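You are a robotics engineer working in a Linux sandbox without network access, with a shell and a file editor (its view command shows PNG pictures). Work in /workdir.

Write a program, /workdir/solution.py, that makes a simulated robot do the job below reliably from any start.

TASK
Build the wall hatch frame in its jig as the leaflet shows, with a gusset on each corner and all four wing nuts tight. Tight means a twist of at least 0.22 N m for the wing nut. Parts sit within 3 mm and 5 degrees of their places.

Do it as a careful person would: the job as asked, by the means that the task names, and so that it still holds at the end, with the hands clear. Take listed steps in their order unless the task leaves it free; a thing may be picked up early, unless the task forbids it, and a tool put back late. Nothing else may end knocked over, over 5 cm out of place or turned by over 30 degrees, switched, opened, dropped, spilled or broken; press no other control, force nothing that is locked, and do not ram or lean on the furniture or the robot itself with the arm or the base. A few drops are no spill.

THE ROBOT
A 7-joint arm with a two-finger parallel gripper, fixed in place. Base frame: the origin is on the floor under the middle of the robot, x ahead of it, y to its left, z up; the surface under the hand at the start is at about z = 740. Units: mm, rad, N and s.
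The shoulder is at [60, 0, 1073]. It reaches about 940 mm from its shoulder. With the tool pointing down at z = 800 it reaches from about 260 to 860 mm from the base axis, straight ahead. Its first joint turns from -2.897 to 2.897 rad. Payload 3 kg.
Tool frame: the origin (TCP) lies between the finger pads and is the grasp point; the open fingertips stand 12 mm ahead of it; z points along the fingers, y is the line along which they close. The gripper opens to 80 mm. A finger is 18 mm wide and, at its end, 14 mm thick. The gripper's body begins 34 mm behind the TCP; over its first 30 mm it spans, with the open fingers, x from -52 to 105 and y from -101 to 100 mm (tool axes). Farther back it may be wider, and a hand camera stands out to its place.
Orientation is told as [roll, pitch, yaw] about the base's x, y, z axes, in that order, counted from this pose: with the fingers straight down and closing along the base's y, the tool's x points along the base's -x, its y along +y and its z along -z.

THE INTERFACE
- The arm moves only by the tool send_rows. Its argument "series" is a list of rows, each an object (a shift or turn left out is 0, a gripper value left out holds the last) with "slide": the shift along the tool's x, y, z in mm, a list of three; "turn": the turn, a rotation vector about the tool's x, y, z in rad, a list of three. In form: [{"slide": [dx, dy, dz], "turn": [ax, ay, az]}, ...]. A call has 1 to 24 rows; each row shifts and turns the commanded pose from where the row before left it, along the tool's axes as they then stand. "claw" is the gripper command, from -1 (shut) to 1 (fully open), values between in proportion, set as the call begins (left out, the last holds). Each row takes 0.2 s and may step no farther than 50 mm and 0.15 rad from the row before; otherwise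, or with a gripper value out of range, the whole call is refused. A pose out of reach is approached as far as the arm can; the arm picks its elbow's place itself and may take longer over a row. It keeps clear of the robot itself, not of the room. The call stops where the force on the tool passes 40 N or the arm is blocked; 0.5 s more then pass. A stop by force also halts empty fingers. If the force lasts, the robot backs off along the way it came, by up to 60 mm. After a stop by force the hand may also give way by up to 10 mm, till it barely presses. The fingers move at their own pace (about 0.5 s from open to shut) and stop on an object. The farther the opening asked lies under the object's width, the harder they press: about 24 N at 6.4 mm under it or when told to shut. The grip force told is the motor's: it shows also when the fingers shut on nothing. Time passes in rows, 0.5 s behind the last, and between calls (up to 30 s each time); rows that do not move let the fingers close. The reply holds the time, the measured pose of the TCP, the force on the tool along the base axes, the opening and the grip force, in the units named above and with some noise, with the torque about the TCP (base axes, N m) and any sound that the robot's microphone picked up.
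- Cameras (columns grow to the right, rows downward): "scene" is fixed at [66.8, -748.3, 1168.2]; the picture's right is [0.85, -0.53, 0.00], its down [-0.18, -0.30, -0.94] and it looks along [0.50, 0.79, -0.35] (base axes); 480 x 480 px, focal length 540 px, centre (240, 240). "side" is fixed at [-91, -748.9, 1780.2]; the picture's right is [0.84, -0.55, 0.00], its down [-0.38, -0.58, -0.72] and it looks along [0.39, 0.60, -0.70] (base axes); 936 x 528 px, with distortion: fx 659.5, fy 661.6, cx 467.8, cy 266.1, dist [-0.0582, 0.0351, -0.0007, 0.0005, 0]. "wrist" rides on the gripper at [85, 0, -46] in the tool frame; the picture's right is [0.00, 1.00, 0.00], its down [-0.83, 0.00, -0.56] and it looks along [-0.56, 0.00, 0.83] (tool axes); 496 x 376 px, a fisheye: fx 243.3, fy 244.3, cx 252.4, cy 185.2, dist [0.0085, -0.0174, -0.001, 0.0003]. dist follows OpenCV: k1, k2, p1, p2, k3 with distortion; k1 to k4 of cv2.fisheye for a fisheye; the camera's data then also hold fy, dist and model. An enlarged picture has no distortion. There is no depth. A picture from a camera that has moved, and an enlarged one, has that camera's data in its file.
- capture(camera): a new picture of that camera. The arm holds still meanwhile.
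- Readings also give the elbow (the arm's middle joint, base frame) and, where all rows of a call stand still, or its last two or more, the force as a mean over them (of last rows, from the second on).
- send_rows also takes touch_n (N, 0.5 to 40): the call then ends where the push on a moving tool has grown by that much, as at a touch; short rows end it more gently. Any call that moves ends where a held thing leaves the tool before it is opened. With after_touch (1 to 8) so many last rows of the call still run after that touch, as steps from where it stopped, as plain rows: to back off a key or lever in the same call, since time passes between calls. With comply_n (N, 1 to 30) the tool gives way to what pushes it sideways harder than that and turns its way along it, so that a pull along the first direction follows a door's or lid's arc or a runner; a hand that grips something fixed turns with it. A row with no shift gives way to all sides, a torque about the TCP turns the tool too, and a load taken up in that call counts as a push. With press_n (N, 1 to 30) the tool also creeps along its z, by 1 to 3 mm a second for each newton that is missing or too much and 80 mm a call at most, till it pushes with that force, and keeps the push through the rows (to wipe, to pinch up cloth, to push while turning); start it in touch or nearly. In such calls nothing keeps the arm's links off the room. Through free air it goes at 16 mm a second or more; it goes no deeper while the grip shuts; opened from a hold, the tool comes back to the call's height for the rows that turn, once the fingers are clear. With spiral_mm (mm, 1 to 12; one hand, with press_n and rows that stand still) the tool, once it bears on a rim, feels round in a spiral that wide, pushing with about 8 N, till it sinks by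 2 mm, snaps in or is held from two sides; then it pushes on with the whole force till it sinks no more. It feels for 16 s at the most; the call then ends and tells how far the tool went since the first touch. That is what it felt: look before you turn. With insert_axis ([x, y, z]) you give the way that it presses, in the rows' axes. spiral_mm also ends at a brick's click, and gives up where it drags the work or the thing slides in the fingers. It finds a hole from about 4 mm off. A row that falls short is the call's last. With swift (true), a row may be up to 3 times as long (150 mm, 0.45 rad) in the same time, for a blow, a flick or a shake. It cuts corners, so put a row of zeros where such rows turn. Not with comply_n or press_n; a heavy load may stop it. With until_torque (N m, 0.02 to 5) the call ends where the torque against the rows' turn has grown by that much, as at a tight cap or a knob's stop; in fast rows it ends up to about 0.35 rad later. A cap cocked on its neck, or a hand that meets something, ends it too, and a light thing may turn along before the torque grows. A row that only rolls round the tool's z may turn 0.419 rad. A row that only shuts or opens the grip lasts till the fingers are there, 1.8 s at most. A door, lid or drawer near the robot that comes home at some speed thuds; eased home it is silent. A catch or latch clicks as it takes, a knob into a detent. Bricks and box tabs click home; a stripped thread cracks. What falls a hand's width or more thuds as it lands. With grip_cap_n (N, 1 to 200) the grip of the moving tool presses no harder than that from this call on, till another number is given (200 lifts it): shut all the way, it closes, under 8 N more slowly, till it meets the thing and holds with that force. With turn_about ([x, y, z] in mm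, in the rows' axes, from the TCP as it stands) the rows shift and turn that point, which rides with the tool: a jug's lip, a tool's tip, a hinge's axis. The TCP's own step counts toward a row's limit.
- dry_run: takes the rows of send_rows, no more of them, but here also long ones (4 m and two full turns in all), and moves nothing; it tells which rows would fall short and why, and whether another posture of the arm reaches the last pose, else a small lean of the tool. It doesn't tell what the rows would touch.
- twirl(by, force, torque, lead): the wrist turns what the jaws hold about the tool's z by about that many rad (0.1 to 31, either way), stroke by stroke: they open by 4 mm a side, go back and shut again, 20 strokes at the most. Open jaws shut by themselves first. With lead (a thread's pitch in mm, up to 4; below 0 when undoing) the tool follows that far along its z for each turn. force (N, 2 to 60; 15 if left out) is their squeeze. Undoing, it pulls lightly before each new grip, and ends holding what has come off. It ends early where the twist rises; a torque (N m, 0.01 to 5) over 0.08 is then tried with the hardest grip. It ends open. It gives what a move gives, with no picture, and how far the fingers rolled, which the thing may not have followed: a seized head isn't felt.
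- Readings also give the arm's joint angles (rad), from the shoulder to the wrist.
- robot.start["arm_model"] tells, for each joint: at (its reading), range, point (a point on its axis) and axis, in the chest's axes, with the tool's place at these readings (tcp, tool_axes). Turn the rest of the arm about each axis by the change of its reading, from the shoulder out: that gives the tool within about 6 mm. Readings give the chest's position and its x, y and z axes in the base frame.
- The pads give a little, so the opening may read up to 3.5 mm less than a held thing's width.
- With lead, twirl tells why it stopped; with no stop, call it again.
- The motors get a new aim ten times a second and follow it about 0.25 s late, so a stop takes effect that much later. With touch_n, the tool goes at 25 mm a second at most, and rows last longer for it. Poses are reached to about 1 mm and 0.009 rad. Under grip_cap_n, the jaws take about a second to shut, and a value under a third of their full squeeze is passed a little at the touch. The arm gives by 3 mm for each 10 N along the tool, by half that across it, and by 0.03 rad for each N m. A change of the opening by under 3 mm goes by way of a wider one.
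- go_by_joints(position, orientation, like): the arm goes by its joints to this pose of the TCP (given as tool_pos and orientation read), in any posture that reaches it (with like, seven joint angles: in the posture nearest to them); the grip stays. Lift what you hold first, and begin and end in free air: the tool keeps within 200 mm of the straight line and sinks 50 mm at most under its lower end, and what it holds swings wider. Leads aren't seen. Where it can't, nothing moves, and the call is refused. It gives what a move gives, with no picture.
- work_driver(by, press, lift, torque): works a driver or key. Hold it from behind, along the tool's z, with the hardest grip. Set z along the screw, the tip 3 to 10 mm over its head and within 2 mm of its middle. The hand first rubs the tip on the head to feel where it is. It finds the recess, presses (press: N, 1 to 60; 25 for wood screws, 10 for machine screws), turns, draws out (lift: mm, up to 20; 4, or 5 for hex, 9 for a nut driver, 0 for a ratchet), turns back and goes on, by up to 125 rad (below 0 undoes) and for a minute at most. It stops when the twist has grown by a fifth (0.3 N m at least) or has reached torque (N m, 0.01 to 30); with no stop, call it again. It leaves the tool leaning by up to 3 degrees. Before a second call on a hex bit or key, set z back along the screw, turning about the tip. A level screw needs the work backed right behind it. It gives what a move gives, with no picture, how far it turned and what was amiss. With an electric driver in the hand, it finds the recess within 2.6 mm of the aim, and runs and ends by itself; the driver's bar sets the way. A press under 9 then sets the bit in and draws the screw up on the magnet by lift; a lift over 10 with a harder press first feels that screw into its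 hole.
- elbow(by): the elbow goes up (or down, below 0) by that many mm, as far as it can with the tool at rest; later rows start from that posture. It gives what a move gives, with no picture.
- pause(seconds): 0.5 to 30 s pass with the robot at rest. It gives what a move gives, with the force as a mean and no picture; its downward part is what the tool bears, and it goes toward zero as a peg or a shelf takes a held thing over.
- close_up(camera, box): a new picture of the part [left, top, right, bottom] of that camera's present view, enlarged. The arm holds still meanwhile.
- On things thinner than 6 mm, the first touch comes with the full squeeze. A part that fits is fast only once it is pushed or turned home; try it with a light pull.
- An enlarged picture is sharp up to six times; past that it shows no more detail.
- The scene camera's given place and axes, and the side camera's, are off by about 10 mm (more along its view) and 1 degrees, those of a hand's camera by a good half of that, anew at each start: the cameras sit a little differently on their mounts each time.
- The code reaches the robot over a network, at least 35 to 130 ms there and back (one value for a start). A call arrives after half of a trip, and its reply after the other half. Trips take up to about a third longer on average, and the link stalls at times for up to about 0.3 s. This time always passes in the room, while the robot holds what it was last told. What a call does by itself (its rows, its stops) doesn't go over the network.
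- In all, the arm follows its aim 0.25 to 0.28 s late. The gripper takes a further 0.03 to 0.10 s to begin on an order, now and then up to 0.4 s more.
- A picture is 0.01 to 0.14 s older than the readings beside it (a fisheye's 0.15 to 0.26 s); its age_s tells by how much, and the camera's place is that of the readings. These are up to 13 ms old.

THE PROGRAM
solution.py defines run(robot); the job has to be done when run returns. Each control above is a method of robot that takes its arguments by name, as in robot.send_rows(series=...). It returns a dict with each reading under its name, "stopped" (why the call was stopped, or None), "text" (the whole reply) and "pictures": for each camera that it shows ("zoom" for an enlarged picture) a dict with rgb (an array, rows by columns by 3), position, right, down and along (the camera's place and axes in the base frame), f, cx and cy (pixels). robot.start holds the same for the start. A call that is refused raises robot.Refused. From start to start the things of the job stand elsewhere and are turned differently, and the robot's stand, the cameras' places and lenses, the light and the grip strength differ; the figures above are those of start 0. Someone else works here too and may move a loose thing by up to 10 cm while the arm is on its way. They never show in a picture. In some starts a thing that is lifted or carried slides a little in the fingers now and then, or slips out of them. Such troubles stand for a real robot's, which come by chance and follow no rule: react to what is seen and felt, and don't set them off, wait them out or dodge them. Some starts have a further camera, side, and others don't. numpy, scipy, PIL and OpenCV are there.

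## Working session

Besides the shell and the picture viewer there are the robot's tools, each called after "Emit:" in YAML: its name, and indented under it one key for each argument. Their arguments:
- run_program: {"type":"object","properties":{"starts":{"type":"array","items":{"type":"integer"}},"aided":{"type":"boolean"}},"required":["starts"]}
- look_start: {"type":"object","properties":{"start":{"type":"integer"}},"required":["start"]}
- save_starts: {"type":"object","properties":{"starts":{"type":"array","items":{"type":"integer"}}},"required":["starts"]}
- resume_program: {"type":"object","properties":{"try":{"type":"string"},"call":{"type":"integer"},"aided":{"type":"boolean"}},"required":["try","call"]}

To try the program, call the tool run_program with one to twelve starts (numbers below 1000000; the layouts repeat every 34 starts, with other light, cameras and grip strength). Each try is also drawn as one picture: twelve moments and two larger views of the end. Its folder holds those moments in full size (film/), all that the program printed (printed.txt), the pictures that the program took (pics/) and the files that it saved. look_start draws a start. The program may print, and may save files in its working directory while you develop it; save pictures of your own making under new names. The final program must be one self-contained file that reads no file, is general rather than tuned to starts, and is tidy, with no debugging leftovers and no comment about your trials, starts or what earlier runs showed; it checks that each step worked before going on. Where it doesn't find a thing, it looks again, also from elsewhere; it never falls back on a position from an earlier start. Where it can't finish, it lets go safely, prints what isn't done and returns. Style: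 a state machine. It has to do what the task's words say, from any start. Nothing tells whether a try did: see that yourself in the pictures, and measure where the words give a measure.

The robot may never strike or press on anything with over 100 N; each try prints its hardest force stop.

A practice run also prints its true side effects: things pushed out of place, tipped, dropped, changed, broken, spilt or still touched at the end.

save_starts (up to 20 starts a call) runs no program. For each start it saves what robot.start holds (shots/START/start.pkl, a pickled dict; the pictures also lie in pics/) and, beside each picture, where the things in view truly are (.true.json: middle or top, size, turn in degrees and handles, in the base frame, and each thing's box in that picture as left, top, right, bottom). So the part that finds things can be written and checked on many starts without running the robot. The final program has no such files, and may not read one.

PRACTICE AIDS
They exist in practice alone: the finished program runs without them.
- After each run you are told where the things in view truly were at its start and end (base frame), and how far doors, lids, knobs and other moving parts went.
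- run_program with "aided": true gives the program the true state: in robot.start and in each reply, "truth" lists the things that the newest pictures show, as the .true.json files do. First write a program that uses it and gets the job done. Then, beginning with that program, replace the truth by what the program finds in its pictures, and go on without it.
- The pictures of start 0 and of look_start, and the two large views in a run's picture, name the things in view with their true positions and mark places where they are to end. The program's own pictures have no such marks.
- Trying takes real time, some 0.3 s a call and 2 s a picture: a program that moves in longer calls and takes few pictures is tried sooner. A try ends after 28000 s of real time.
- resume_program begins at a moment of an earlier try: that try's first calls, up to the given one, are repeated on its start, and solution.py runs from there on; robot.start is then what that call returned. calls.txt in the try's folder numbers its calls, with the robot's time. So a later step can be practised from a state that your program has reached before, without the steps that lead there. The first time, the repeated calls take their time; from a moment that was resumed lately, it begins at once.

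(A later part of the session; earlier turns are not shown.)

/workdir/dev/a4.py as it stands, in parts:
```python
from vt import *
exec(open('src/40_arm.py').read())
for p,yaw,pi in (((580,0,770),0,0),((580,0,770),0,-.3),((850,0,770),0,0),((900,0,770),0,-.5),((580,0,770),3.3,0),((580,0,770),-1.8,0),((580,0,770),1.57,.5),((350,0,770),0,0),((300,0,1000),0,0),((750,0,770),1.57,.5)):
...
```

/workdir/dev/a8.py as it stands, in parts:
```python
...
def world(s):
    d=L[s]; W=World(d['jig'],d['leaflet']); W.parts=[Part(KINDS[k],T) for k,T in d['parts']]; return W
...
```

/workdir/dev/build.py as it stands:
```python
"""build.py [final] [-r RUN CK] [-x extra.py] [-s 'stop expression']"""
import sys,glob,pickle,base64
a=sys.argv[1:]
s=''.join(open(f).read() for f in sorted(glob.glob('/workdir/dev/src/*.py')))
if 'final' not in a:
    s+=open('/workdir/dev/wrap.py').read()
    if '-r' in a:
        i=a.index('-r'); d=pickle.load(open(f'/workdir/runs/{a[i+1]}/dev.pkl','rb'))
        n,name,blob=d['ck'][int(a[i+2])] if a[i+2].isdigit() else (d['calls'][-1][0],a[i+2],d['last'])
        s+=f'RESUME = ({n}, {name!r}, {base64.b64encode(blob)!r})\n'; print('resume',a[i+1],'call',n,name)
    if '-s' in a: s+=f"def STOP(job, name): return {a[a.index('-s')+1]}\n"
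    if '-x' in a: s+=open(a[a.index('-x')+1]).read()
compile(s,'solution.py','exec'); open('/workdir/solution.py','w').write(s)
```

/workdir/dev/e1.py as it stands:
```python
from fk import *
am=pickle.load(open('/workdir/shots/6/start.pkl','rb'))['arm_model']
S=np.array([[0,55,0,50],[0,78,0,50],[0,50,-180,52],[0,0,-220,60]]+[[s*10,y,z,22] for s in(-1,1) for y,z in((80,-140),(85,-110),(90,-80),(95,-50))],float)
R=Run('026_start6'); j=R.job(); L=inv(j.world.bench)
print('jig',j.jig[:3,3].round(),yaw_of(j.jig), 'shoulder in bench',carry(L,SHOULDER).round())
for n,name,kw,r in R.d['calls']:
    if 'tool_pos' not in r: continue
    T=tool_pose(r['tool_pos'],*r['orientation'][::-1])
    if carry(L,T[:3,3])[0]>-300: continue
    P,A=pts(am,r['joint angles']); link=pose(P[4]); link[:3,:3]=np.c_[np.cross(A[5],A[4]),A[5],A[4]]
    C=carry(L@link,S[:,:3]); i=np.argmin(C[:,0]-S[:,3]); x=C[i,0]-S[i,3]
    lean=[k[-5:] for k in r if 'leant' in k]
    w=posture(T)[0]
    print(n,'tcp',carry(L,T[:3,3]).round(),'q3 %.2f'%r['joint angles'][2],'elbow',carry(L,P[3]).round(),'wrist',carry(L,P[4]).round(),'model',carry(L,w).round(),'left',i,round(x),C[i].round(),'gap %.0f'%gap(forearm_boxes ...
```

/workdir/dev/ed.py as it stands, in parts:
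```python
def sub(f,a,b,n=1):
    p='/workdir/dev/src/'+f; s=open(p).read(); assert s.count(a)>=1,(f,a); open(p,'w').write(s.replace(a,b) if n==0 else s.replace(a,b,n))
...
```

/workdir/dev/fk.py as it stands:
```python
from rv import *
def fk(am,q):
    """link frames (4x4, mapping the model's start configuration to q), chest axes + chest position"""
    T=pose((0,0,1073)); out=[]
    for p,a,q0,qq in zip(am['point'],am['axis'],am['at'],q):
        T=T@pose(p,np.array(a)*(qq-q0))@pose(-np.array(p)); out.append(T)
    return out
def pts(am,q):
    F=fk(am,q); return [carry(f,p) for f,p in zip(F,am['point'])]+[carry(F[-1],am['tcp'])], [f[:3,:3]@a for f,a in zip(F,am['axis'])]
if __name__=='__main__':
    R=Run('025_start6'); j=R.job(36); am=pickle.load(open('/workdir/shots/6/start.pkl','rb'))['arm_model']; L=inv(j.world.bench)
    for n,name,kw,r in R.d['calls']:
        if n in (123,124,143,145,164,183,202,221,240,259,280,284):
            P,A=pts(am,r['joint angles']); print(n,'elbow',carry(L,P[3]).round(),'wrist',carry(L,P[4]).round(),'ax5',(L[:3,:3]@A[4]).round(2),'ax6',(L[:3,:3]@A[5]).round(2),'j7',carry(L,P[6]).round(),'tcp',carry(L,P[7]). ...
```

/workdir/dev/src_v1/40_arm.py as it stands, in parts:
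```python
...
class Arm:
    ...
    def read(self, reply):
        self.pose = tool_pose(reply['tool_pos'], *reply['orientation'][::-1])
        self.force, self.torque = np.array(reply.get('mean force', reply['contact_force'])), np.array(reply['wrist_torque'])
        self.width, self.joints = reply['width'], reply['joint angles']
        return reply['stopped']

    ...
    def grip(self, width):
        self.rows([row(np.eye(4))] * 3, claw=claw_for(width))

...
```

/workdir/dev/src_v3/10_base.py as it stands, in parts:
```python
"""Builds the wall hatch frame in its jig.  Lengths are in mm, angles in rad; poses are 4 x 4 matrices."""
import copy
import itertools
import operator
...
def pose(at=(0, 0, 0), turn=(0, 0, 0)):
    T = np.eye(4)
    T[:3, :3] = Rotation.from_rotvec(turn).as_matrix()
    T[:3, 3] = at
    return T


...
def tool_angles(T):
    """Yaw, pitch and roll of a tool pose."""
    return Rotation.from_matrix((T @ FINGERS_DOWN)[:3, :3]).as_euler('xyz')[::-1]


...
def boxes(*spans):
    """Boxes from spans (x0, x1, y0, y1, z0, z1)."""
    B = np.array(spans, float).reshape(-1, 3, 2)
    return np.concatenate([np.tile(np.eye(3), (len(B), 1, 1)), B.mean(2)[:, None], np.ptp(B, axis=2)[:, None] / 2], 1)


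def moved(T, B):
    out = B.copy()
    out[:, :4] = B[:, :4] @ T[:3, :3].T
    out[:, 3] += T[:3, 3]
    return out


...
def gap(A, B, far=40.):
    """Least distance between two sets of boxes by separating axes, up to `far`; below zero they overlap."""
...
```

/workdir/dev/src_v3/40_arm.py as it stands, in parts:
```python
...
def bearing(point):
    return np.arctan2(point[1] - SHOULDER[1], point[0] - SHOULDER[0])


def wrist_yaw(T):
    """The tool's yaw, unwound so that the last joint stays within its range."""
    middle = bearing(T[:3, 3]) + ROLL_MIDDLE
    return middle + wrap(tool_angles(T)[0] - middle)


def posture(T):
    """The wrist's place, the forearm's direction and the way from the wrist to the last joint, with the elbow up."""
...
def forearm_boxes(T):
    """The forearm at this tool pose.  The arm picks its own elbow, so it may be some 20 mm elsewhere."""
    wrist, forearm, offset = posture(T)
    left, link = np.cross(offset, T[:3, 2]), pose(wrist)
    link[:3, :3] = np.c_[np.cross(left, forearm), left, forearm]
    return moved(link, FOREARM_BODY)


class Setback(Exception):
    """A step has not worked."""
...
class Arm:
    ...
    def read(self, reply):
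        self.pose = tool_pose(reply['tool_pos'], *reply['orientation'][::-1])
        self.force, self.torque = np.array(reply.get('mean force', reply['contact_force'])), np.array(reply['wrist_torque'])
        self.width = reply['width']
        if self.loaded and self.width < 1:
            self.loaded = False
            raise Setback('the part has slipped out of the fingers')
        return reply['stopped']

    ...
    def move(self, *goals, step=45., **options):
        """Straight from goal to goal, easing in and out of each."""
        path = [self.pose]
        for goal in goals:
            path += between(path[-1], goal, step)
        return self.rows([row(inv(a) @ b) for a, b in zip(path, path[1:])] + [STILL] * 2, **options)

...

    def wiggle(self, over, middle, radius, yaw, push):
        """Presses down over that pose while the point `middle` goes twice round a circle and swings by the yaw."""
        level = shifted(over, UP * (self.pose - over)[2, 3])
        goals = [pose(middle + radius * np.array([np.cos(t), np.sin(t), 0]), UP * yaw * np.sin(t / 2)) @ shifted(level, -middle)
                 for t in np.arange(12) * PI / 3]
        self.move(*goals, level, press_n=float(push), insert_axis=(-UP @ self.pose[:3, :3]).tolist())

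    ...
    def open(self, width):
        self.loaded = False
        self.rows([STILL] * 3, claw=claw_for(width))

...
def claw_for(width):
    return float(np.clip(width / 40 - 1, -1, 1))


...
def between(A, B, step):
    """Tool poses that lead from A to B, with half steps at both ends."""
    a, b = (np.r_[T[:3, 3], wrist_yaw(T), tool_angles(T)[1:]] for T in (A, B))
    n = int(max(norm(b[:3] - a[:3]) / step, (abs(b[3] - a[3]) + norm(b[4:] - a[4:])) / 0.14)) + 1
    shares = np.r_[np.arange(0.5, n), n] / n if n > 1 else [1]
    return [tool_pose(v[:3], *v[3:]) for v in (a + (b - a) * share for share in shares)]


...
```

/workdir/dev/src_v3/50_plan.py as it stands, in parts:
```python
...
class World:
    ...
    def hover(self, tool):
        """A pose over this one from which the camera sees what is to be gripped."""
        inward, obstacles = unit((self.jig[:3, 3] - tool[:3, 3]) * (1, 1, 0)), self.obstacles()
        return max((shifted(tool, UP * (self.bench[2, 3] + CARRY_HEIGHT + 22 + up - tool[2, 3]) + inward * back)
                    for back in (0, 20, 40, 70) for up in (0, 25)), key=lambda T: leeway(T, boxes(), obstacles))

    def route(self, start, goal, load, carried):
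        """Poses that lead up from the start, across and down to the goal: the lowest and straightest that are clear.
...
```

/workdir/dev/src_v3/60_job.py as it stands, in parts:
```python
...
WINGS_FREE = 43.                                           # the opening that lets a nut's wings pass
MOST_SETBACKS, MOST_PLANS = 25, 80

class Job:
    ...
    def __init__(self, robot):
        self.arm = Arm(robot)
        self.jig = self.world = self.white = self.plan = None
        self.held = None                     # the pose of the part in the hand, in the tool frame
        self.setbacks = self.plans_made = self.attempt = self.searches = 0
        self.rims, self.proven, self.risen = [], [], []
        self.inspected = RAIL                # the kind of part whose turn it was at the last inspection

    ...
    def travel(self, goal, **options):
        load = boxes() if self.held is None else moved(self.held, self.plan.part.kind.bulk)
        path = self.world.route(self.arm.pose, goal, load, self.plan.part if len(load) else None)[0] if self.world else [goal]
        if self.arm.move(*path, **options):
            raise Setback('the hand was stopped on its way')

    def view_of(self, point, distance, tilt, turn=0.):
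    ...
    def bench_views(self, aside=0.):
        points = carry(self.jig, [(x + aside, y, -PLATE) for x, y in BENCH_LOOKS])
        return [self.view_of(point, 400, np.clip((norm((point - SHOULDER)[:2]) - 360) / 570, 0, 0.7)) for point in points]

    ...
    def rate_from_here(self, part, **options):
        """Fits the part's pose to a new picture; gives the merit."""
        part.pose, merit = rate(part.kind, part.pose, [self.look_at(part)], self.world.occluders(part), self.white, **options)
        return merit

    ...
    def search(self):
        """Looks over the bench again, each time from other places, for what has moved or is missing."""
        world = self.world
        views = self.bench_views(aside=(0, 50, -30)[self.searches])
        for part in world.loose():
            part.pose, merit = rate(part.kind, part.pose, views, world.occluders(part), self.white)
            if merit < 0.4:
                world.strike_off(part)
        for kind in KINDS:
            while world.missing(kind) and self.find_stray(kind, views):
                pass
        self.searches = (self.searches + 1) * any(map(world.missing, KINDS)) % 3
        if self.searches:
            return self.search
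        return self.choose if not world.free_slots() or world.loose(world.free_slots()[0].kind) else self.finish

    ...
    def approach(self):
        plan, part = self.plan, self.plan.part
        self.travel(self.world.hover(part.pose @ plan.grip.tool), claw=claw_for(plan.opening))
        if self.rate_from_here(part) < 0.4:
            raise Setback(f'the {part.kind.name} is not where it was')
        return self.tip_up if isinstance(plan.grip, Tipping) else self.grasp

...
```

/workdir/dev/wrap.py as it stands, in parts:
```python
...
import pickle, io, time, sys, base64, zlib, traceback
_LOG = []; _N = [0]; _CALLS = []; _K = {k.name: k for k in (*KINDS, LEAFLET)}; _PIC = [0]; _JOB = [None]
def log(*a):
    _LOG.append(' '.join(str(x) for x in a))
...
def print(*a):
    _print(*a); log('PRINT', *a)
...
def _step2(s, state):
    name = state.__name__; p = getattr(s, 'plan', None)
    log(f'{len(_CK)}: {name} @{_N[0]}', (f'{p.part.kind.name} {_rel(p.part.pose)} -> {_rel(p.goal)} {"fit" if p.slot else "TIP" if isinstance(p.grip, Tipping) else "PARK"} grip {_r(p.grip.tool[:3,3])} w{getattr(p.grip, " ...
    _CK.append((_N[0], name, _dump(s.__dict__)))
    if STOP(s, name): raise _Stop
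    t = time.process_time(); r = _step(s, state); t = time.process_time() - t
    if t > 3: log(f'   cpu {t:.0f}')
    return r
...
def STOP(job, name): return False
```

View /workdir/dev/m.png

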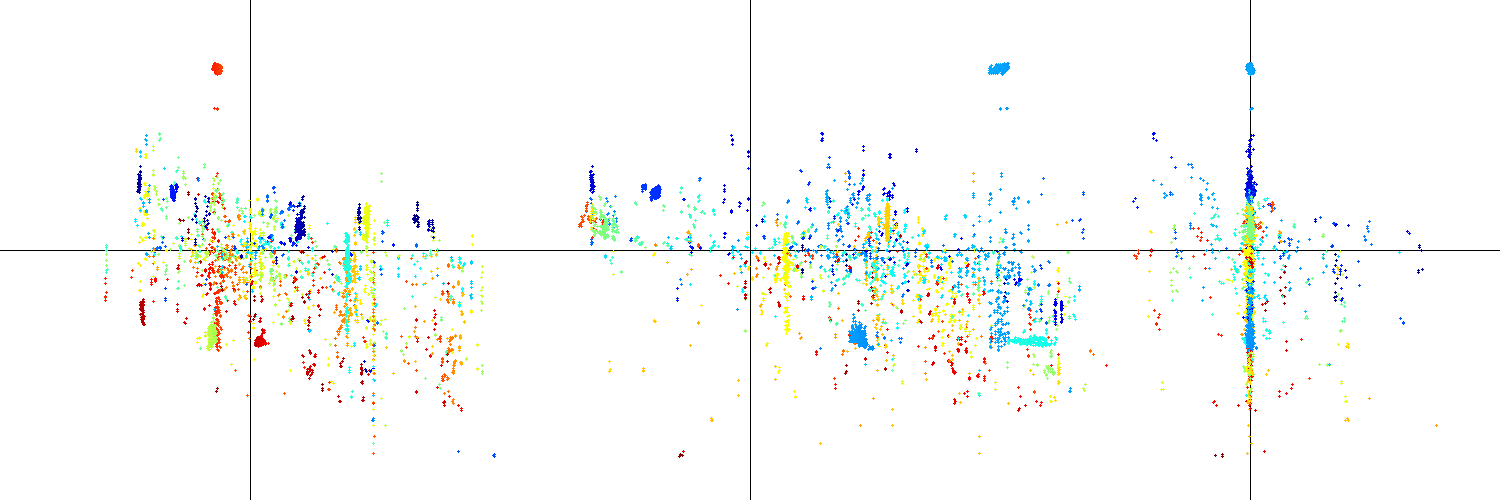

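```bash
cd /workdir/dev; export OMP_NUM_THREADS=1 OPENBLAS_NUM_THREADS=1; python3 - <<'E'
from ed import *
sub('40_arm.py',"""        self.width = reply['width']
""","""        self.width, self.joints = reply['width'], reply['joint angles']
""")
sub('40_arm.py',"""    def wiggle(self, over""",'''    def raise_elbow(self):
        """The elbow drifts sideways as the arm moves; this brings it back over the line from shoulder to wrist."""
        if abs(self.joints[2]) > 0.1:
            self.read(self.robot.elbow(by=100))

    def wiggle(self, over''')
sub('40_arm.py','''"""The forearm at this tool pose.  The arm picks its own elbow, so it may be some 20 mm elsewhere."""''','''"""The forearm at this tool pose, with the elbow up."""''')
open('src/50_plan.py','a').write('''
    def cramped(self, T):
        """Whether the forearm might meet something at this pose if the elbow has drifted."""
        return gap(forearm_boxes(T), self.fixed, 70) < 70

    def legs(self, start, path):
        """The path, parted where it gets cramped."""
        for i, (a, b) in enumerate(zip([start] + path, path) if not self.cramped(start) else ()):
            for T in filter(self.cramped, between(a, b, 15)):
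                return path[:i] + [T], path[i:]
        return [path]
''')
sub('60_job.py',"""        load = boxes() if self.held is None else moved(self.held, self.plan.part.kind.bulk)
        path = self.world.route(self.arm.pose, goal, load, self.plan.part if len(load) else None)[0] if self.world else [goal]
        if self.arm.move(*path, **options):
            raise Setback('the hand was stopped on its way')
""","""        arm, world, legs = self.arm, self.world, [[goal]]
        if world:
            load = boxes() if self.held is None else moved(self.held, self.plan.part.kind.bulk)
            legs = world.legs(arm.pose, world.route(arm.pose, goal, load, self.plan.part if len(load) else None)[0])
        for leg in legs:
            if arm.move(*leg, **options):
                raise Setback('the hand was stopped on its way')
            if world and world.cramped(leg[-1]):
                arm.raise_elbow()
""")
sub('60_job.py',"""        self.travel(self.world.hover(part.pose @ plan.grip.tool), claw=claw_for(plan.opening))
        if self.rate_from_here(part) < 0.4:
            raise Setback(f'the {part.kind.name} is not where it was')
""","""        self.world.misses.append(part.pose @ plan.grip.tool)
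        self.travel(self.world.hover(part.pose @ plan.grip.tool), claw=claw_for(plan.opening))
        self.world.misses.pop()
        if self.rate_from_here(part) < 0.4:
            raise Setback(f'the {part.kind.name} is not where it was')
""")
sub('60_job.py',"MOST_SETBACKS, MOST_PLANS = 25, 80","MOST_SETBACKS, MOST_PLANS, MOST_SEARCHES = 15, 60, 14")
sub('60_job.py',"""        views = self.bench_views(aside=(0, 50, -30)[self.searches])
""","""        self.searches_made += 1
        if self.searches_made > MOST_SEARCHES:
            return self.finish
        views = self.bench_views(aside=(0, 50, -30)[self.searches])
""")
sub('60_job.py',"self.setbacks = self.plans_made = self.attempt = self.searches = 0","self.setbacks = self.plans_made = self.searches_made = self.attempt = self.searches = 0")
s=open('wrap.py').read()
s=s.replace("    if STOP(s, name): raise _Stop","    s.__dict__.setdefault('searches_made', 0)\n    if not hasattr(s.arm, 'joints'): s.arm.joints = [0] * 7\n    if STOP(s, name) or time.time() - _T0 > 3300: log('STOPPED'); raise _Stop")
s=s.replace("_LOG = []; ","_T0 = time.time(); _LOG = []; ",1)
open('wrap.py','w').write(s)
E
python3 build.py -r 026_start6 35 -s "_N[0]>140 or name=='search'"
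```

```text
resume 026_start6 call 111 choose
```

Emit:
resume_program:
  try: "026_start6"
  call: 111

```text
start 6: the program ran to its end; ended at 262 s after 32 calls; force stops 0; side effects: hf end1 is still touched; picture: runs/027_start6/film.png
truly, at the start (base frame, mm): notched rail middle [585.0, 153.0, 768.0], turned 6.0 degrees; drilled end stud middle [685.0, 255.0, 759.0], turned -6.0 degrees; grooved inner stud middle [570.0, -247.0, 759.0], turned 11.0 degrees; notched rail middle [555.0, 202.0, 768.0], turned 0.0 degrees; drilled end stud middle [562.0, 326.0, 759.0], turned 5.0 degrees; grooved inner stud middle [549.0, -303.0, 759.0], turned 0.0 degrees; short blocking piece middle [525.0, -347.0, 753.0], turned 1.0 degrees; short blocking piece middle [449.0, -106.0, 753.0], turned -89.0 degrees; short blocking piece middle [764.0, -364.0, 753.0], turned -111.0 degrees; short blocking piece middle [544.0, -427.0, 753.0], turned -48.0 degrees; short blocking piece middle [626.0, -384.0, 753.0], turned 90.0 degrees; corner gusset middle [421.0, 74.0, 746.0], turned 153.0 degrees; corner gusset middle [424.0, -2.0, 746.0], turned -93.0 degrees; corner gusset middle [385.0, -77.0, 746.0], turned -83.0 degrees; corner gusset middle [380.0, -212.0, 746.0], turned 118.0 degrees; wing nut middle [404.0, 247.0, 749.0], turned -119.0 degrees
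truly, at the end (base frame, mm): notched rail middle [489.0, -55.0, 781.0], turned -90.0 degrees; drilled end stud middle [580.0, 75.0, 771.0], turned 180.0 degrees; grooved inner stud middle [570.0, -247.0, 759.0], turned 11.0 degrees; notched rail middle [670.0, -55.0, 781.0], turned -90.0 degrees; drilled end stud middle [578.0, -186.0, 797.0], turned -1.0 degrees; grooved inner stud middle [549.0, -303.0, 759.0], turned 0.0 degrees; short blocking piece middle [525.0, -347.0, 753.0], turned 1.0 degrees; short blocking piece middle [411.0, -355.0, 753.0], turned -90.0 degrees; short blocking piece middle [764.0, -364.0, 753.0], turned -111.0 degrees; short blocking piece middle [544.0, -427.0, 753.0], turned -48.0 degrees; short blocking piece middle [626.0, -384.0, 753.0], turned 90.0 degrees; corner gusset middle [421.0, 74.0, 746.0], turned 153.0 degrees; corner gusset middle [424.0, -2.0, 746.0], turned -93.0 degrees; corner gusset middle [385.0, -77.0, 746.0], turned -83.0 degrees; corner gusset middle [380.0, -212.0, 746.0], turned 118.0 degrees; wing nut middle [404.0, 247.0, 749.0], turned -119.0 degrees
calls 143 real 66
```

```bash
cd /workdir/dev; cut -c1-210 ../runs/027_start6/log.txt | head -40
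```

```text
0: choose @111 
1: approach @111 end stud [-381.0 -17.8 -12.0] -> [-330.0 -20.0 -12.0] PARK grip [10.5 .0 31.9] w19 [.00 .00 -.25 .00 .00] open 35 cost 2.1
  112  claw=-0.125 n=24 t217 [-330.4 -13.5 90.1] o[-.000 -.252 1.721] F[-.2 -.6 .4] M[.01 .01 .03] w34.8 q3 -0.46  
  113  claw=-0.125 n=4 t218 [-351.7 -12.1 89.8] o[-.000 -.251 1.658] F[.3 .6 -.3] M[.04 .02 .03] w34.8 q3 -0.50  
  114 elbow by=100 t219 [-351.5 -11.3 90.0] o[-.000 -.251 1.658] F[.3 -.9 1.7] M[.01 .02 .00] w34.8 q3 -0.37  {'out of reach, approached as far as the arm can': 'row 1'}
  115  claw=-0.125 n=3 t221 [-381.2 -6.7 86.2] o[-.000 -.251 1.658] F[.3 .6 -.1] M[.00 .00 -.01] w34.8 q3 -0.36  
  116 elbow by=100 t222 [-381.2 -6.6 86.3] o[-.000 -.251 1.658] F[.3 -.1 .7] M[-.03 -.01 -.02] w34.8 q3 -0.36  {'out of reach, approached as far as the arm can': 'row 1'}
   fit end stud view 117 share 0.90 moved [-.41 .11 -.00] [-.000 -.000 .001] at [-381.06 -18.17 -12.00] 1.662
2: grasp @117 
  118  touch_n=4 n=8 t224 [-383.7 -8.1 42.8] o[-.000 -.250 1.667] F[.3 .1 -.2] M[-.01 .02 .00] w34.8 q3 -0.30  
  119  n=3 t226 [-382.5 -7.1 44.0] o[-.000 -.250 1.658] F[.3 .3 -.3] M[-.02 -.02 -.03] w34.8 q3 -0.31  
  120  touch_n=4 n=6 t228 [-379.8 -7.7 19.9] o[-.000 -.250 1.667] F[-.1 .2 -.1] M[-.01 -.03 .01] w34.8 q3 -0.28  
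  121  n=3 t229 [-382.7 -8.0 20.0] o[-.000 -.249 1.658] F[.2 -.3 -.1] M[-.03 .01 .01] w34.8 q3 -0.28  
  122  claw=-1 n=3 t230 [-382.8 -8.0 19.9] o[-.000 -.249 1.658] F[.0 -.1 .1] M[-.01 .03 -.01] w18.5 q3 -0.28  
3: bring @122 
  123  n=11 t233 [-329.6 -10.2 43.8] o[-.002 -.251 1.571] F[.3 .2 -.7] M[.00 -.02 .00] w18.5 q3 -0.33  
4: set_down @123 
   hand 0.94 moved [-.34 -.00 -.00] [-.000 -.001 -.000] view 124
  125  touch_n=3 n=5 t235 [-331.0 -9.1 30.2] o[-.002 -.251 1.571] F[-.1 .1 -.9] M[.00 -.01 -.01] w18.5 q3 -0.31  
  126  touch_n=3 n=14 t237 [-330.7 -9.4 19.8] o[-.002 -.249 1.571] F[.7 -.5 .1] M[.02 .01 -.01] w18.5 q3 -0.29 row 7: TOUCH 
  127  claw=-0.125 n=3 t238 [-330.8 -9.4 19.8] o[-.000 -.249 1.571] F[.1 .2 -.0] M[.00 .02 .01] w34.6 q3 -0.29  
  128  n=5 t240 [-330.1 -9.6 79.5] o[-.000 -.249 1.571] F[.1 -.2 .4] M[.01 -.03 .03] w34.6 q3 -0.38  
   fit end stud view 129 share 0.87 moved [.19 .94 -.00] [.000 -.000 .002] at [-330.94 -19.81 -12.00] 1.573
5: choose @129 
6: approach @129 end stud [-330.9 -19.8 -12.0] -> [130.5 .0 .0] fit grip [.0 .0 30.0] w19 [.00 .00 .00 .00 .00] open 35 cost 1.0
  130  claw=-0.125 n=4 t241 [-330.2 -11.9 82.6] o[.004 -.189 1.571] F[.1 -.1 -.3] M[-.01 -.01 .02] w34.6 q3 -0.34  
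  131 elbow by=100 t242 [-330.2 -12.0 82.5] o[.004 -.189 1.571] F[.6 .6 -.1] M[.03 .04 .02] w34.6 q3 -0.34  {'out of reach, approached as far as the arm can': 'row 1'}
  132  claw=-0.125 n=5 t244 [-332.0 -19.8 88.8] o[-.000 .002 1.571] F[-.0 .0 .0] M[-.02 .00 .04] w34.6 q3 -0.28  
  133 elbow by=100 t245 [-332.0 -19.8 88.8] o[-.000 .002 1.571] F[.3 1.3 .1] M[.00 .01 -.01] w34.6 q3 -0.28  {'out of reach, approached as far as the arm can': 'row 1'}
   fit end stud view 134 share 0.87 moved [-.11 .33 -.00] [-.000 .000 .001] at [-331.27 -19.93 -12.00] 1.574
7: grasp @134 
  135  touch_n=4 n=8 t248 [-331.5 -19.8 41.3] o[-.000 .002 1.571] F[-.1 .1 -.1] M[-.03 .03 -.02] w34.6 q3 -0.23  
  136  touch_n=4 n=6 t250 [-331.3 -21.2 18.0] o[-.000 .002 1.580] F[-.3 -.2 -.0] M[-.01 -.01 -.02] w34.6 q3 -0.21  
  137  claw=-1 n=3 t251 [-331.3 -21.3 18.0] o[-.000 .002 1.580] F[-.2 -.2 -.0] M[.01 .01 -.02] w18.8 q3 -0.21  
   hand 0.85 moved [-.26 .00 -.00] [.000 -.001 .000] view 138
8: bring @138 
  139  n=18 t256 [130.0 -.8 75.0] o[-.004 -.003 1.569] F[.0 -.1 -.8] M[.00 .00 .03] w18.8 q3 -0.40  
9: aim @139 
   hand 0.90 moved [-.24 -.00 -.00] [-.000 -.002 .000] view 140
   fit rail view 140 share 0.76 moved [.02 .01 -.00] [.000 -.000 .000] at [.33 90.53 .00] -0.005
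```

```bash
cd /workdir/dev; export OMP_NUM_THREADS=1 OPENBLAS_NUM_THREADS=1; sed -i "s/R=Run('026_start6')/R=Run(sys.argv[1])/" e1.py; python3 e1.py 027_start6 | cut -c1-200; python3 - <<'E'
import pickle
d=pickle.load(open('/workdir/runs/027_start6/dev.pkl','rb'))
for n,name,kw,r in d['calls'][1:5]: print(n,name,r['joint angles'],r['elbow'])
print(d['calls'][2][3]['text'])
E
```

```text
jig [580. -55. 752.] -1.5714132214360812 shoulder in bench [ -55. -520.  333.]
112 tcp [-330.  -14.  102.] q3 -0.46 elbow [-211. -381.  584.] wrist [-298. -146.  281.] model [-259. -122.  285.] left 1 -423 [-373. -167.  279.] gap 40 []
113 tcp [-352.  -12.  102.] q3 -0.50 elbow [-225. -385.  576.] wrist [-318. -144.  281.] model [-280. -118.  287.] left 1 -442 [-392. -169.  276.] gap 40 []
114 tcp [-351.  -11.  102.] q3 -0.37 elbow [-205. -371.  581.] wrist [-305. -138.  282.] model [-280. -117.  287.] left 1 -424 [-374. -173.  274.] gap 40 []
115 tcp [-381.   -7.   98.] q3 -0.36 elbow [-219. -369.  571.] wrist [-333. -131.  279.] model [-308. -110.  284.] left 1 -450 [-400. -170.  271.] gap 36 []
116 tcp [-381.   -7.   98.] q3 -0.36 elbow [-219. -369.  571.] wrist [-332. -132.  279.] model [-308. -110.  284.] left 1 -450 [-400. -170.  271.] gap 36 []
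118 tcp [-384.   -8.   55.] q3 -0.30 elbow [-234. -350.  547.] wrist [-335. -133.  235.] model [-305. -105.  242.] left 1 -452 [-402. -171.  227.] gap 40 []
119 tcp [-382.   -7.   56.] q3 -0.31 elbow [-234. -351.  547.] wrist [-334. -132.  237.] model [-304. -104.  243.] left 1 -452 [-402. -170.  229.] gap 40 []
120 tcp [-380.   -8.   32.] q3 -0.28 elbow [-239. -340.  533.] wrist [-333. -133.  213.] model [-298.  -99.  220.] left 1 -451 [-401. -170.  205.] gap 40 []
121 tcp [-383.   -8.   32.] q3 -0.28 elbow [-241. -341.  532.] wrist [-335. -133.  213.] model [-301. -100.  221.] left 1 -453 [-403. -170.  204.] gap 40 []
122 tcp [-383.   -8.   32.] q3 -0.28 elbow [-241. -341.  532.] wrist [-335. -133.  213.] model [-301. -100.  220.] left 1 -453 [-403. -170.  204.] gap 40 []
123 tcp [-330.  -10.   56.] q3 -0.33 elbow [-217. -350.  559.] wrist [-291. -138.  237.] model [-254. -105.  245.] left 1 -412 [-362. -171.  228.] gap 40 []
125 tcp [-331.   -9.   42.] q3 -0.31 elbow [-222. -342.  550.] wrist [-294. -138.  222.] model [-253.  -99.  233.] left 1 -414 [-364. -171.  214.] gap 40 []
126 tcp [-331.   -9.   32.] q3 -0.29 elbow [-224. -337.  544.] wrist [-293. -138.  213.] model [-251.  -95.  224.] left 1 -414 [-364. -170.  205.] gap 40 []
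127 tcp [-331.   -9.   32.] q3 -0.29 elbow [-224. -337.  544.] wrist [-293. -138.  213.] model [-250.  -95.  224.] left 1 -414 [-364. -170.  205.] gap 40 []
128 tcp [-330.  -10.   92.] q3 -0.38 elbow [-205. -367.  579.] wrist [-291. -137.  273.] model [-261. -113.  279.] left 1 -410 [-360. -171.  264.] gap 40 []
130 tcp [-330.  -12.   95.] q3 -0.34 elbow [-197. -365.  582.] wrist [-293. -130.  283.] model [-270. -115.  285.] left 1 -414 [-364. -162.  277.] gap 40 []
131 tcp [-330.  -12.   95.] q3 -0.34 elbow [-197. -365.  582.] wrist [-293. -130.  283.] model [-270. -115.  285.] left 1 -414 [-364. -162.  277.] gap 40 []
132 tcp [-332.  -20.  101.] q3 -0.28 elbow [-187. -358.  584.] wrist [-301. -102.  308.] model [-289.  -96.  308.] left 1 -424 [-374. -130.  308.] gap 40 []
133 tcp [-332.  -20.  101.] q3 -0.28 elbow [-187. -358.  584.] wrist [-301. -102.  308.] model [-289.  -96.  308.] left 1 -424 [-374. -130.  308.] gap 40 []
135 tcp [-331.  -20.   53.] q3 -0.23 elbow [-202. -337.  560.] wrist [-304. -103.  261.] model [-289.  -96.  260.] left 1 -428 [-378. -128.  261.] gap 40 []
136 tcp [-331.  -21.   30.] q3 -0.21 elbow [-208. -326.  547.] wrist [-304. -104.  237.] model [-289.  -98.  237.] left 1 -428 [-378. -129.  237.] gap 40 []
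137 tcp [-331.  -21.   30.] q3 -0.21 elbow [-208. -326.  547.] wrist [-304. -104.  237.] model [-289.  -98.  237.] left 1 -428 [-378. -129.  237.] gap 40 []
113 send_rows [1.084, 0.496, -0.499, 2.222, 0.349, 0.278, 0.246] [195.9, 173.2, 1316.2]
114 elbow [0.932, 0.463, -0.37, 2.231, 0.138, 0.26, 0.401] [209.4, 153.0, 1322.3]
115 send_rows [0.958, 0.511, -0.361, 2.154, 0.138, 0.293, 0.443] [212.0, 164.9, 1308.8]
116 elbow [0.958, 0.511, -0.361, 2.155, 0.138, 0.293, 0.442] [212.0, 164.9, 1308.8]
time: 219.4
tool_pos: [568.9, 296.5, 842.0]
orientation: [0.0, -0.251, 0.087]
contact_force: [0.3, -0.9, 1.7]
wrist_torque: [0.01, 0.02, 0.0]
width: 34.8
finger_force: 0.1
joint angles: [0.932, 0.463, -0.37, 2.231, 0.138, 0.26, 0.401]
elbow: [209.4, 153.0, 1322.3]
out of reach, approached as far as the arm can: row 1
chest position: [0.0, -0.1, 1073.0]
chest axes: [[1.0, 0.0, 0.0], [0.0, 1.0, 0.0], [0.0, 0.0, 1.0]]
```

```bash
cd /workdir/dev; export OMP_NUM_THREADS=1 OPENBLAS_NUM_THREADS=1; python3 - <<'E'
from ed import *
sub('40_arm.py',"""        if abs(self.joints[2]) > 0.1:
            self.read(self.robot.elbow(by=100))
""","""        (_, lift, swivel, bend, _, nod, _), heading = self.joints, bearing(posture(self.pose)[0])
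        if abs(swivel) > 0.15:
            with contextlib.suppress(self.robot.Refused):
                self.read(self.robot.go_by_joints(position=self.pose[:3, 3].tolist(), orientation=tool_angles(self.pose)[::-1].tolist(),
                                                  like=[heading, lift, 0, bend, 0, nod, heading - wrist_yaw(self.pose)]))
""")
sub('10_base.py',"import copy\n","import contextlib\nimport copy\n")
sub('60_job.py',"""            if world and world.cramped(leg[-1]):
""","""            if world and world.cramped(leg[-1]) and not (arm.loaded and leg is legs[-1]):
""")
E
python3 build.py -r 026_start6 35 -s "_N[0]>132 or name=='search'"
```

```text
resume 026_start6 call 111 choose
```

Emit:
resume_program:
  try: "026_start6"
  call: 111

```text
start 6: the program ran to its end; ended at 245 s after 22 calls; force stops 0; side effects: none; picture: runs/028_start6/film.png
truly, at the start (base frame, mm): notched rail middle [585.0, 153.0, 768.0], turned 6.0 degrees; drilled end stud middle [685.0, 255.0, 759.0], turned -6.0 degrees; grooved inner stud middle [570.0, -247.0, 759.0], turned 11.0 degrees; notched rail middle [555.0, 202.0, 768.0], turned 0.0 degrees; drilled end stud middle [562.0, 326.0, 759.0], turned 5.0 degrees; grooved inner stud middle [549.0, -303.0, 759.0], turned 0.0 degrees; short blocking piece middle [525.0, -347.0, 753.0], turned 1.0 degrees; short blocking piece middle [449.0, -106.0, 753.0], turned -89.0 degrees; short blocking piece middle [764.0, -364.0, 753.0], turned -111.0 degrees; short blocking piece middle [544.0, -427.0, 753.0], turned -48.0 degrees; short blocking piece middle [626.0, -384.0, 753.0], turned 90.0 degrees; corner gusset middle [421.0, 74.0, 746.0], turned 153.0 degrees; corner gusset middle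 [424.0, -2.0, 746.0], turned -93.0 degrees; corner gusset middle [385.0, -77.0, 746.0], turned -83.0 degrees; corner gusset middle [380.0, -212.0, 746.0], turned 118.0 degrees; wing nut middle [404.0, 247.0, 749.0], turned -119.0 degrees
truly, at the end (base frame, mm): notched rail middle [490.0, -55.0, 780.0], turned -90.0 degrees; drilled end stud middle [581.0, 75.0, 771.0], turned -180.0 degrees; grooved inner stud middle [570.0, -247.0, 759.0], turned 11.0 degrees; notched rail middle [670.0, -55.0, 780.0], turned -90.0 degrees; drilled end stud middle [561.0, 276.0, 759.0], turned 0.0 degrees; grooved inner stud middle [549.0, -303.0, 759.0], turned 0.0 degrees; short blocking piece middle [525.0, -347.0, 753.0], turned 1.0 degrees; short blocking piece middle [411.0, -355.0, 753.0], turned -90.0 degrees; short blocking piece middle [764.0, -364.0, 753.0], turned -111.0 degrees; short blocking piece middle [544.0, -427.0, 753.0], turned -48.0 degrees; short blocking piece middle [626.0, -384.0, 753.0], turned 90.0 degrees; corner gusset middle [421.0, 74.0, 746.0], turned 153.0 degrees; corner gusset middle [424.0, -2.0, 746.0], turned -93.0 degrees; corner gusset middle [385.0, -77.0, 746.0], turned -83.0 degrees; corner gusset middle [380.0, -212.0, 746.0], turned 118.0 degrees; wing nut middle [404.0, 247.0, 749.0], turned -119.0 degrees
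calls 133 real 52
```

```bash
cd /workdir/dev; cut -c1-250 ../runs/028_start6/log.txt | head -14; python3 e1.py 028_start6 | cut -c1-200
```

```text
0: choose @111 
1: approach @111 end stud [-381.0 -17.8 -12.0] -> [-330.0 -20.0 -12.0] PARK grip [10.5 .0 31.9] w19 [.00 .00 -.25 .00 .00] open 35 cost 2.1
  112  claw=-0.125 n=24 t217 [-330.3 -13.1 89.8] o[-.002 -.250 1.724] F[.0 -.5 .2] M[.03 -.04 .03] w34.6 q3 -0.45  
  113  claw=-0.125 n=4 t219 [-351.6 -11.0 90.1] o[.004 -.253 1.660] F[.2 .3 .1] M[-.01 .02 -.03] w34.6 q3 -0.48  
  114 go_by_joints position=[569.2, 296.6, 842.1] orientation=[0.003999999999999997, -0.2529999999999999, 0.08899999999999997] like=[np.float64(0.5074484176020246), 0.49, 0, 2.224, 0, 0.271, np.float64(0.41844841760202467)] t221 [-351.7 -10.2 90.3] o
  115  claw=-0.125 n=3 t222 [-381.8 -7.3 86.1] o[-.000 -.251 1.662] F[.3 .6 -.1] M[-.01 .00 -.01] w34.6 q3 -0.18  
  116 go_by_joints position=[573.0, 326.8, 838.1] orientation=[0.0, -0.2509999999999999, 0.091] like=[np.float64(0.5537923265352891), 0.483, 0, 2.155, 0, 0.291, np.float64(0.4627923265352891)] t223 [-381.8 -7.4 86.2] o[-.000 -.251 1.662] F[.3 -.1 .7]
   fit end stud view 117 share 0.88 moved [-.56 .29 -.00] [.000 -.000 .004] at [-381.22 -18.34 -12.00] 1.665
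2: grasp @117 
  118  touch_n=4 n=8 t225 [-382.9 -8.3 42.3] o[-.000 -.251 1.662] F[.1 .0 -.1] M[.03 .01 -.02] w34.6 q3 -0.17  
  119  n=3 t227 [-381.9 -7.5 44.5] o[-.000 -.251 1.670] F[.1 -.1 .2] M[.03 .03 -.03] w34.6 q3 -0.17  
  120  touch_n=4 n=6 t229 [-380.7 -8.0 18.9] o[-.000 -.250 1.662] F[.2 -.5 -.2] M[-.02 .02 .00] w34.6 q3 -0.17  
  121  n=3 t230 [-382.4 -7.7 19.5] o[-.000 -.250 1.662] F[.0 .3 .1] M[-.02 .00 -.04] w34.6 q3 -0.17  
  122  claw=-1 n=3 t231 [-382.5 -7.7 19.5] o[-.000 -.250 1.662] F[.1 -.2 .2] M[-.01 -.02 -.02] w18.6 q3 -0.17  
jig [580. -55. 752.] -1.5714132214360812 shoulder in bench [ -55. -520.  333.]
112 tcp [-330.  -13.  102.] q3 -0.45 elbow [-209. -379.  584.] wrist [-297. -145.  281.] model [-259. -122.  285.] left 1 -422 [-372. -168.  278.] gap 40 []
113 tcp [-352.  -11.  102.] q3 -0.48 elbow [-222. -383.  577.] wrist [-316. -143.  281.] model [-279. -117.  287.] left 1 -439 [-389. -169.  276.] gap 40 []
114 tcp [-352.  -10.  102.] q3 -0.18 elbow [-179. -354.  585.] wrist [-291. -127.  285.] model [-279. -116.  287.] left 1 -401 [-351. -176.  274.] gap 40 []
115 tcp [-382.   -7.   98.] q3 -0.18 elbow [-193. -350.  575.] wrist [-318. -122.  281.] model [-308. -111.  284.] left 1 -426 [-376. -172.  270.] gap 36 []
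116 tcp [-382.   -7.   98.] q3 -0.18 elbow [-193. -350.  575.] wrist [-318. -122.  281.] model [-308. -111.  284.] left 1 -426 [-376. -172.  270.] gap 36 []
118 tcp [-383.   -8.   54.] q3 -0.17 elbow [-209. -332.  551.] wrist [-318. -122.  238.] model [-304. -105.  242.] left 1 -425 [-375. -173.  226.] gap 40 []
119 tcp [-382.   -7.   57.] q3 -0.17 elbow [-208. -332.  552.] wrist [-317. -121.  239.] model [-303. -105.  243.] left 1 -424 [-374. -173.  228.] gap 40 []
120 tcp [-381.   -8.   31.] q3 -0.17 elbow [-217. -323.  536.] wrist [-317. -122.  214.] model [-299.  -99.  219.] left 1 -424 [-374. -173.  202.] gap 40 []
121 tcp [-382.   -8.   32.] q3 -0.17 elbow [-217. -323.  536.] wrist [-319. -121.  215.] model [-301.  -99.  220.] left 1 -426 [-376. -173.  203.] gap 40 []
122 tcp [-382.   -8.   32.] q3 -0.17 elbow [-217. -323.  536.] wrist [-319. -121.  215.] model [-301.  -99.  220.] left 1 -426 [-376. -173.  203.] gap 40 []
123 tcp [-330.  -10.   56.] q3 -0.21 elbow [-192. -334.  563.] wrist [-275. -127.  240.] model [-255. -105.  245.] left 1 -386 [-336. -174.  228.] gap 40 []
125 tcp [-332.   -9.   42.] q3 -0.20 elbow [-199. -327.  554.] wrist [-277. -127.  226.] model [-254. -100.  233.] left 1 -388 [-338. -174.  214.] gap 40 []
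126 tcp [-331.   -9.   31.] q3 -0.20 elbow [-202. -322.  547.] wrist [-275. -126.  215.] model [-250.  -94.  223.] left 1 -386 [-336. -173.  203.] gap 40 []
127 tcp [-331.   -9.   31.] q3 -0.20 elbow [-202. -322.  547.] wrist [-275. -126.  215.] model [-250.  -94.  223.] left 1 -386 [-336. -173.  203.] gap 40 []
128 tcp [-330.  -10.   91.] q3 -0.22 elbow [-180. -351.  583.] wrist [-276. -128.  274.] model [-261. -113.  278.] left 1 -387 [-337. -175.  262.] gap 40 []
130 tcp [-331.  -12.   95.] q3 -0.15 elbow [-172. -349.  585.] wrist [-281. -121.  284.] model [-271. -114.  286.] left 1 -395 [-345. -165.  276.] gap 40 []
131 tcp [-331.  -11.   94.] q3 -0.13 elbow [-169. -347.  585.] wrist [-278. -120.  284.] model [-271. -114.  286.] left 1 -391 [-341. -165.  275.] gap 40 []
132 tcp [-332.  -18.  101.] q3 -0.02 elbow [-157. -340.  585.] wrist [-290.  -95.  308.] model [-289.  -95.  308.] left 1 -409 [-359. -132.  308.] gap 40 []
```

```bash
cd /workdir/dev; export OMP_NUM_THREADS=1 OPENBLAS_NUM_THREADS=1; sed -i 's/_T0 > 3300/_T0 > 3600/' wrap.py; python3 build.py; tail -3 ../solution.py
```

```text
        print('calls', _N[0], 'real', round(time.time() - t0))
RESUME = TEST = None
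def STOP(job, name): return False
```

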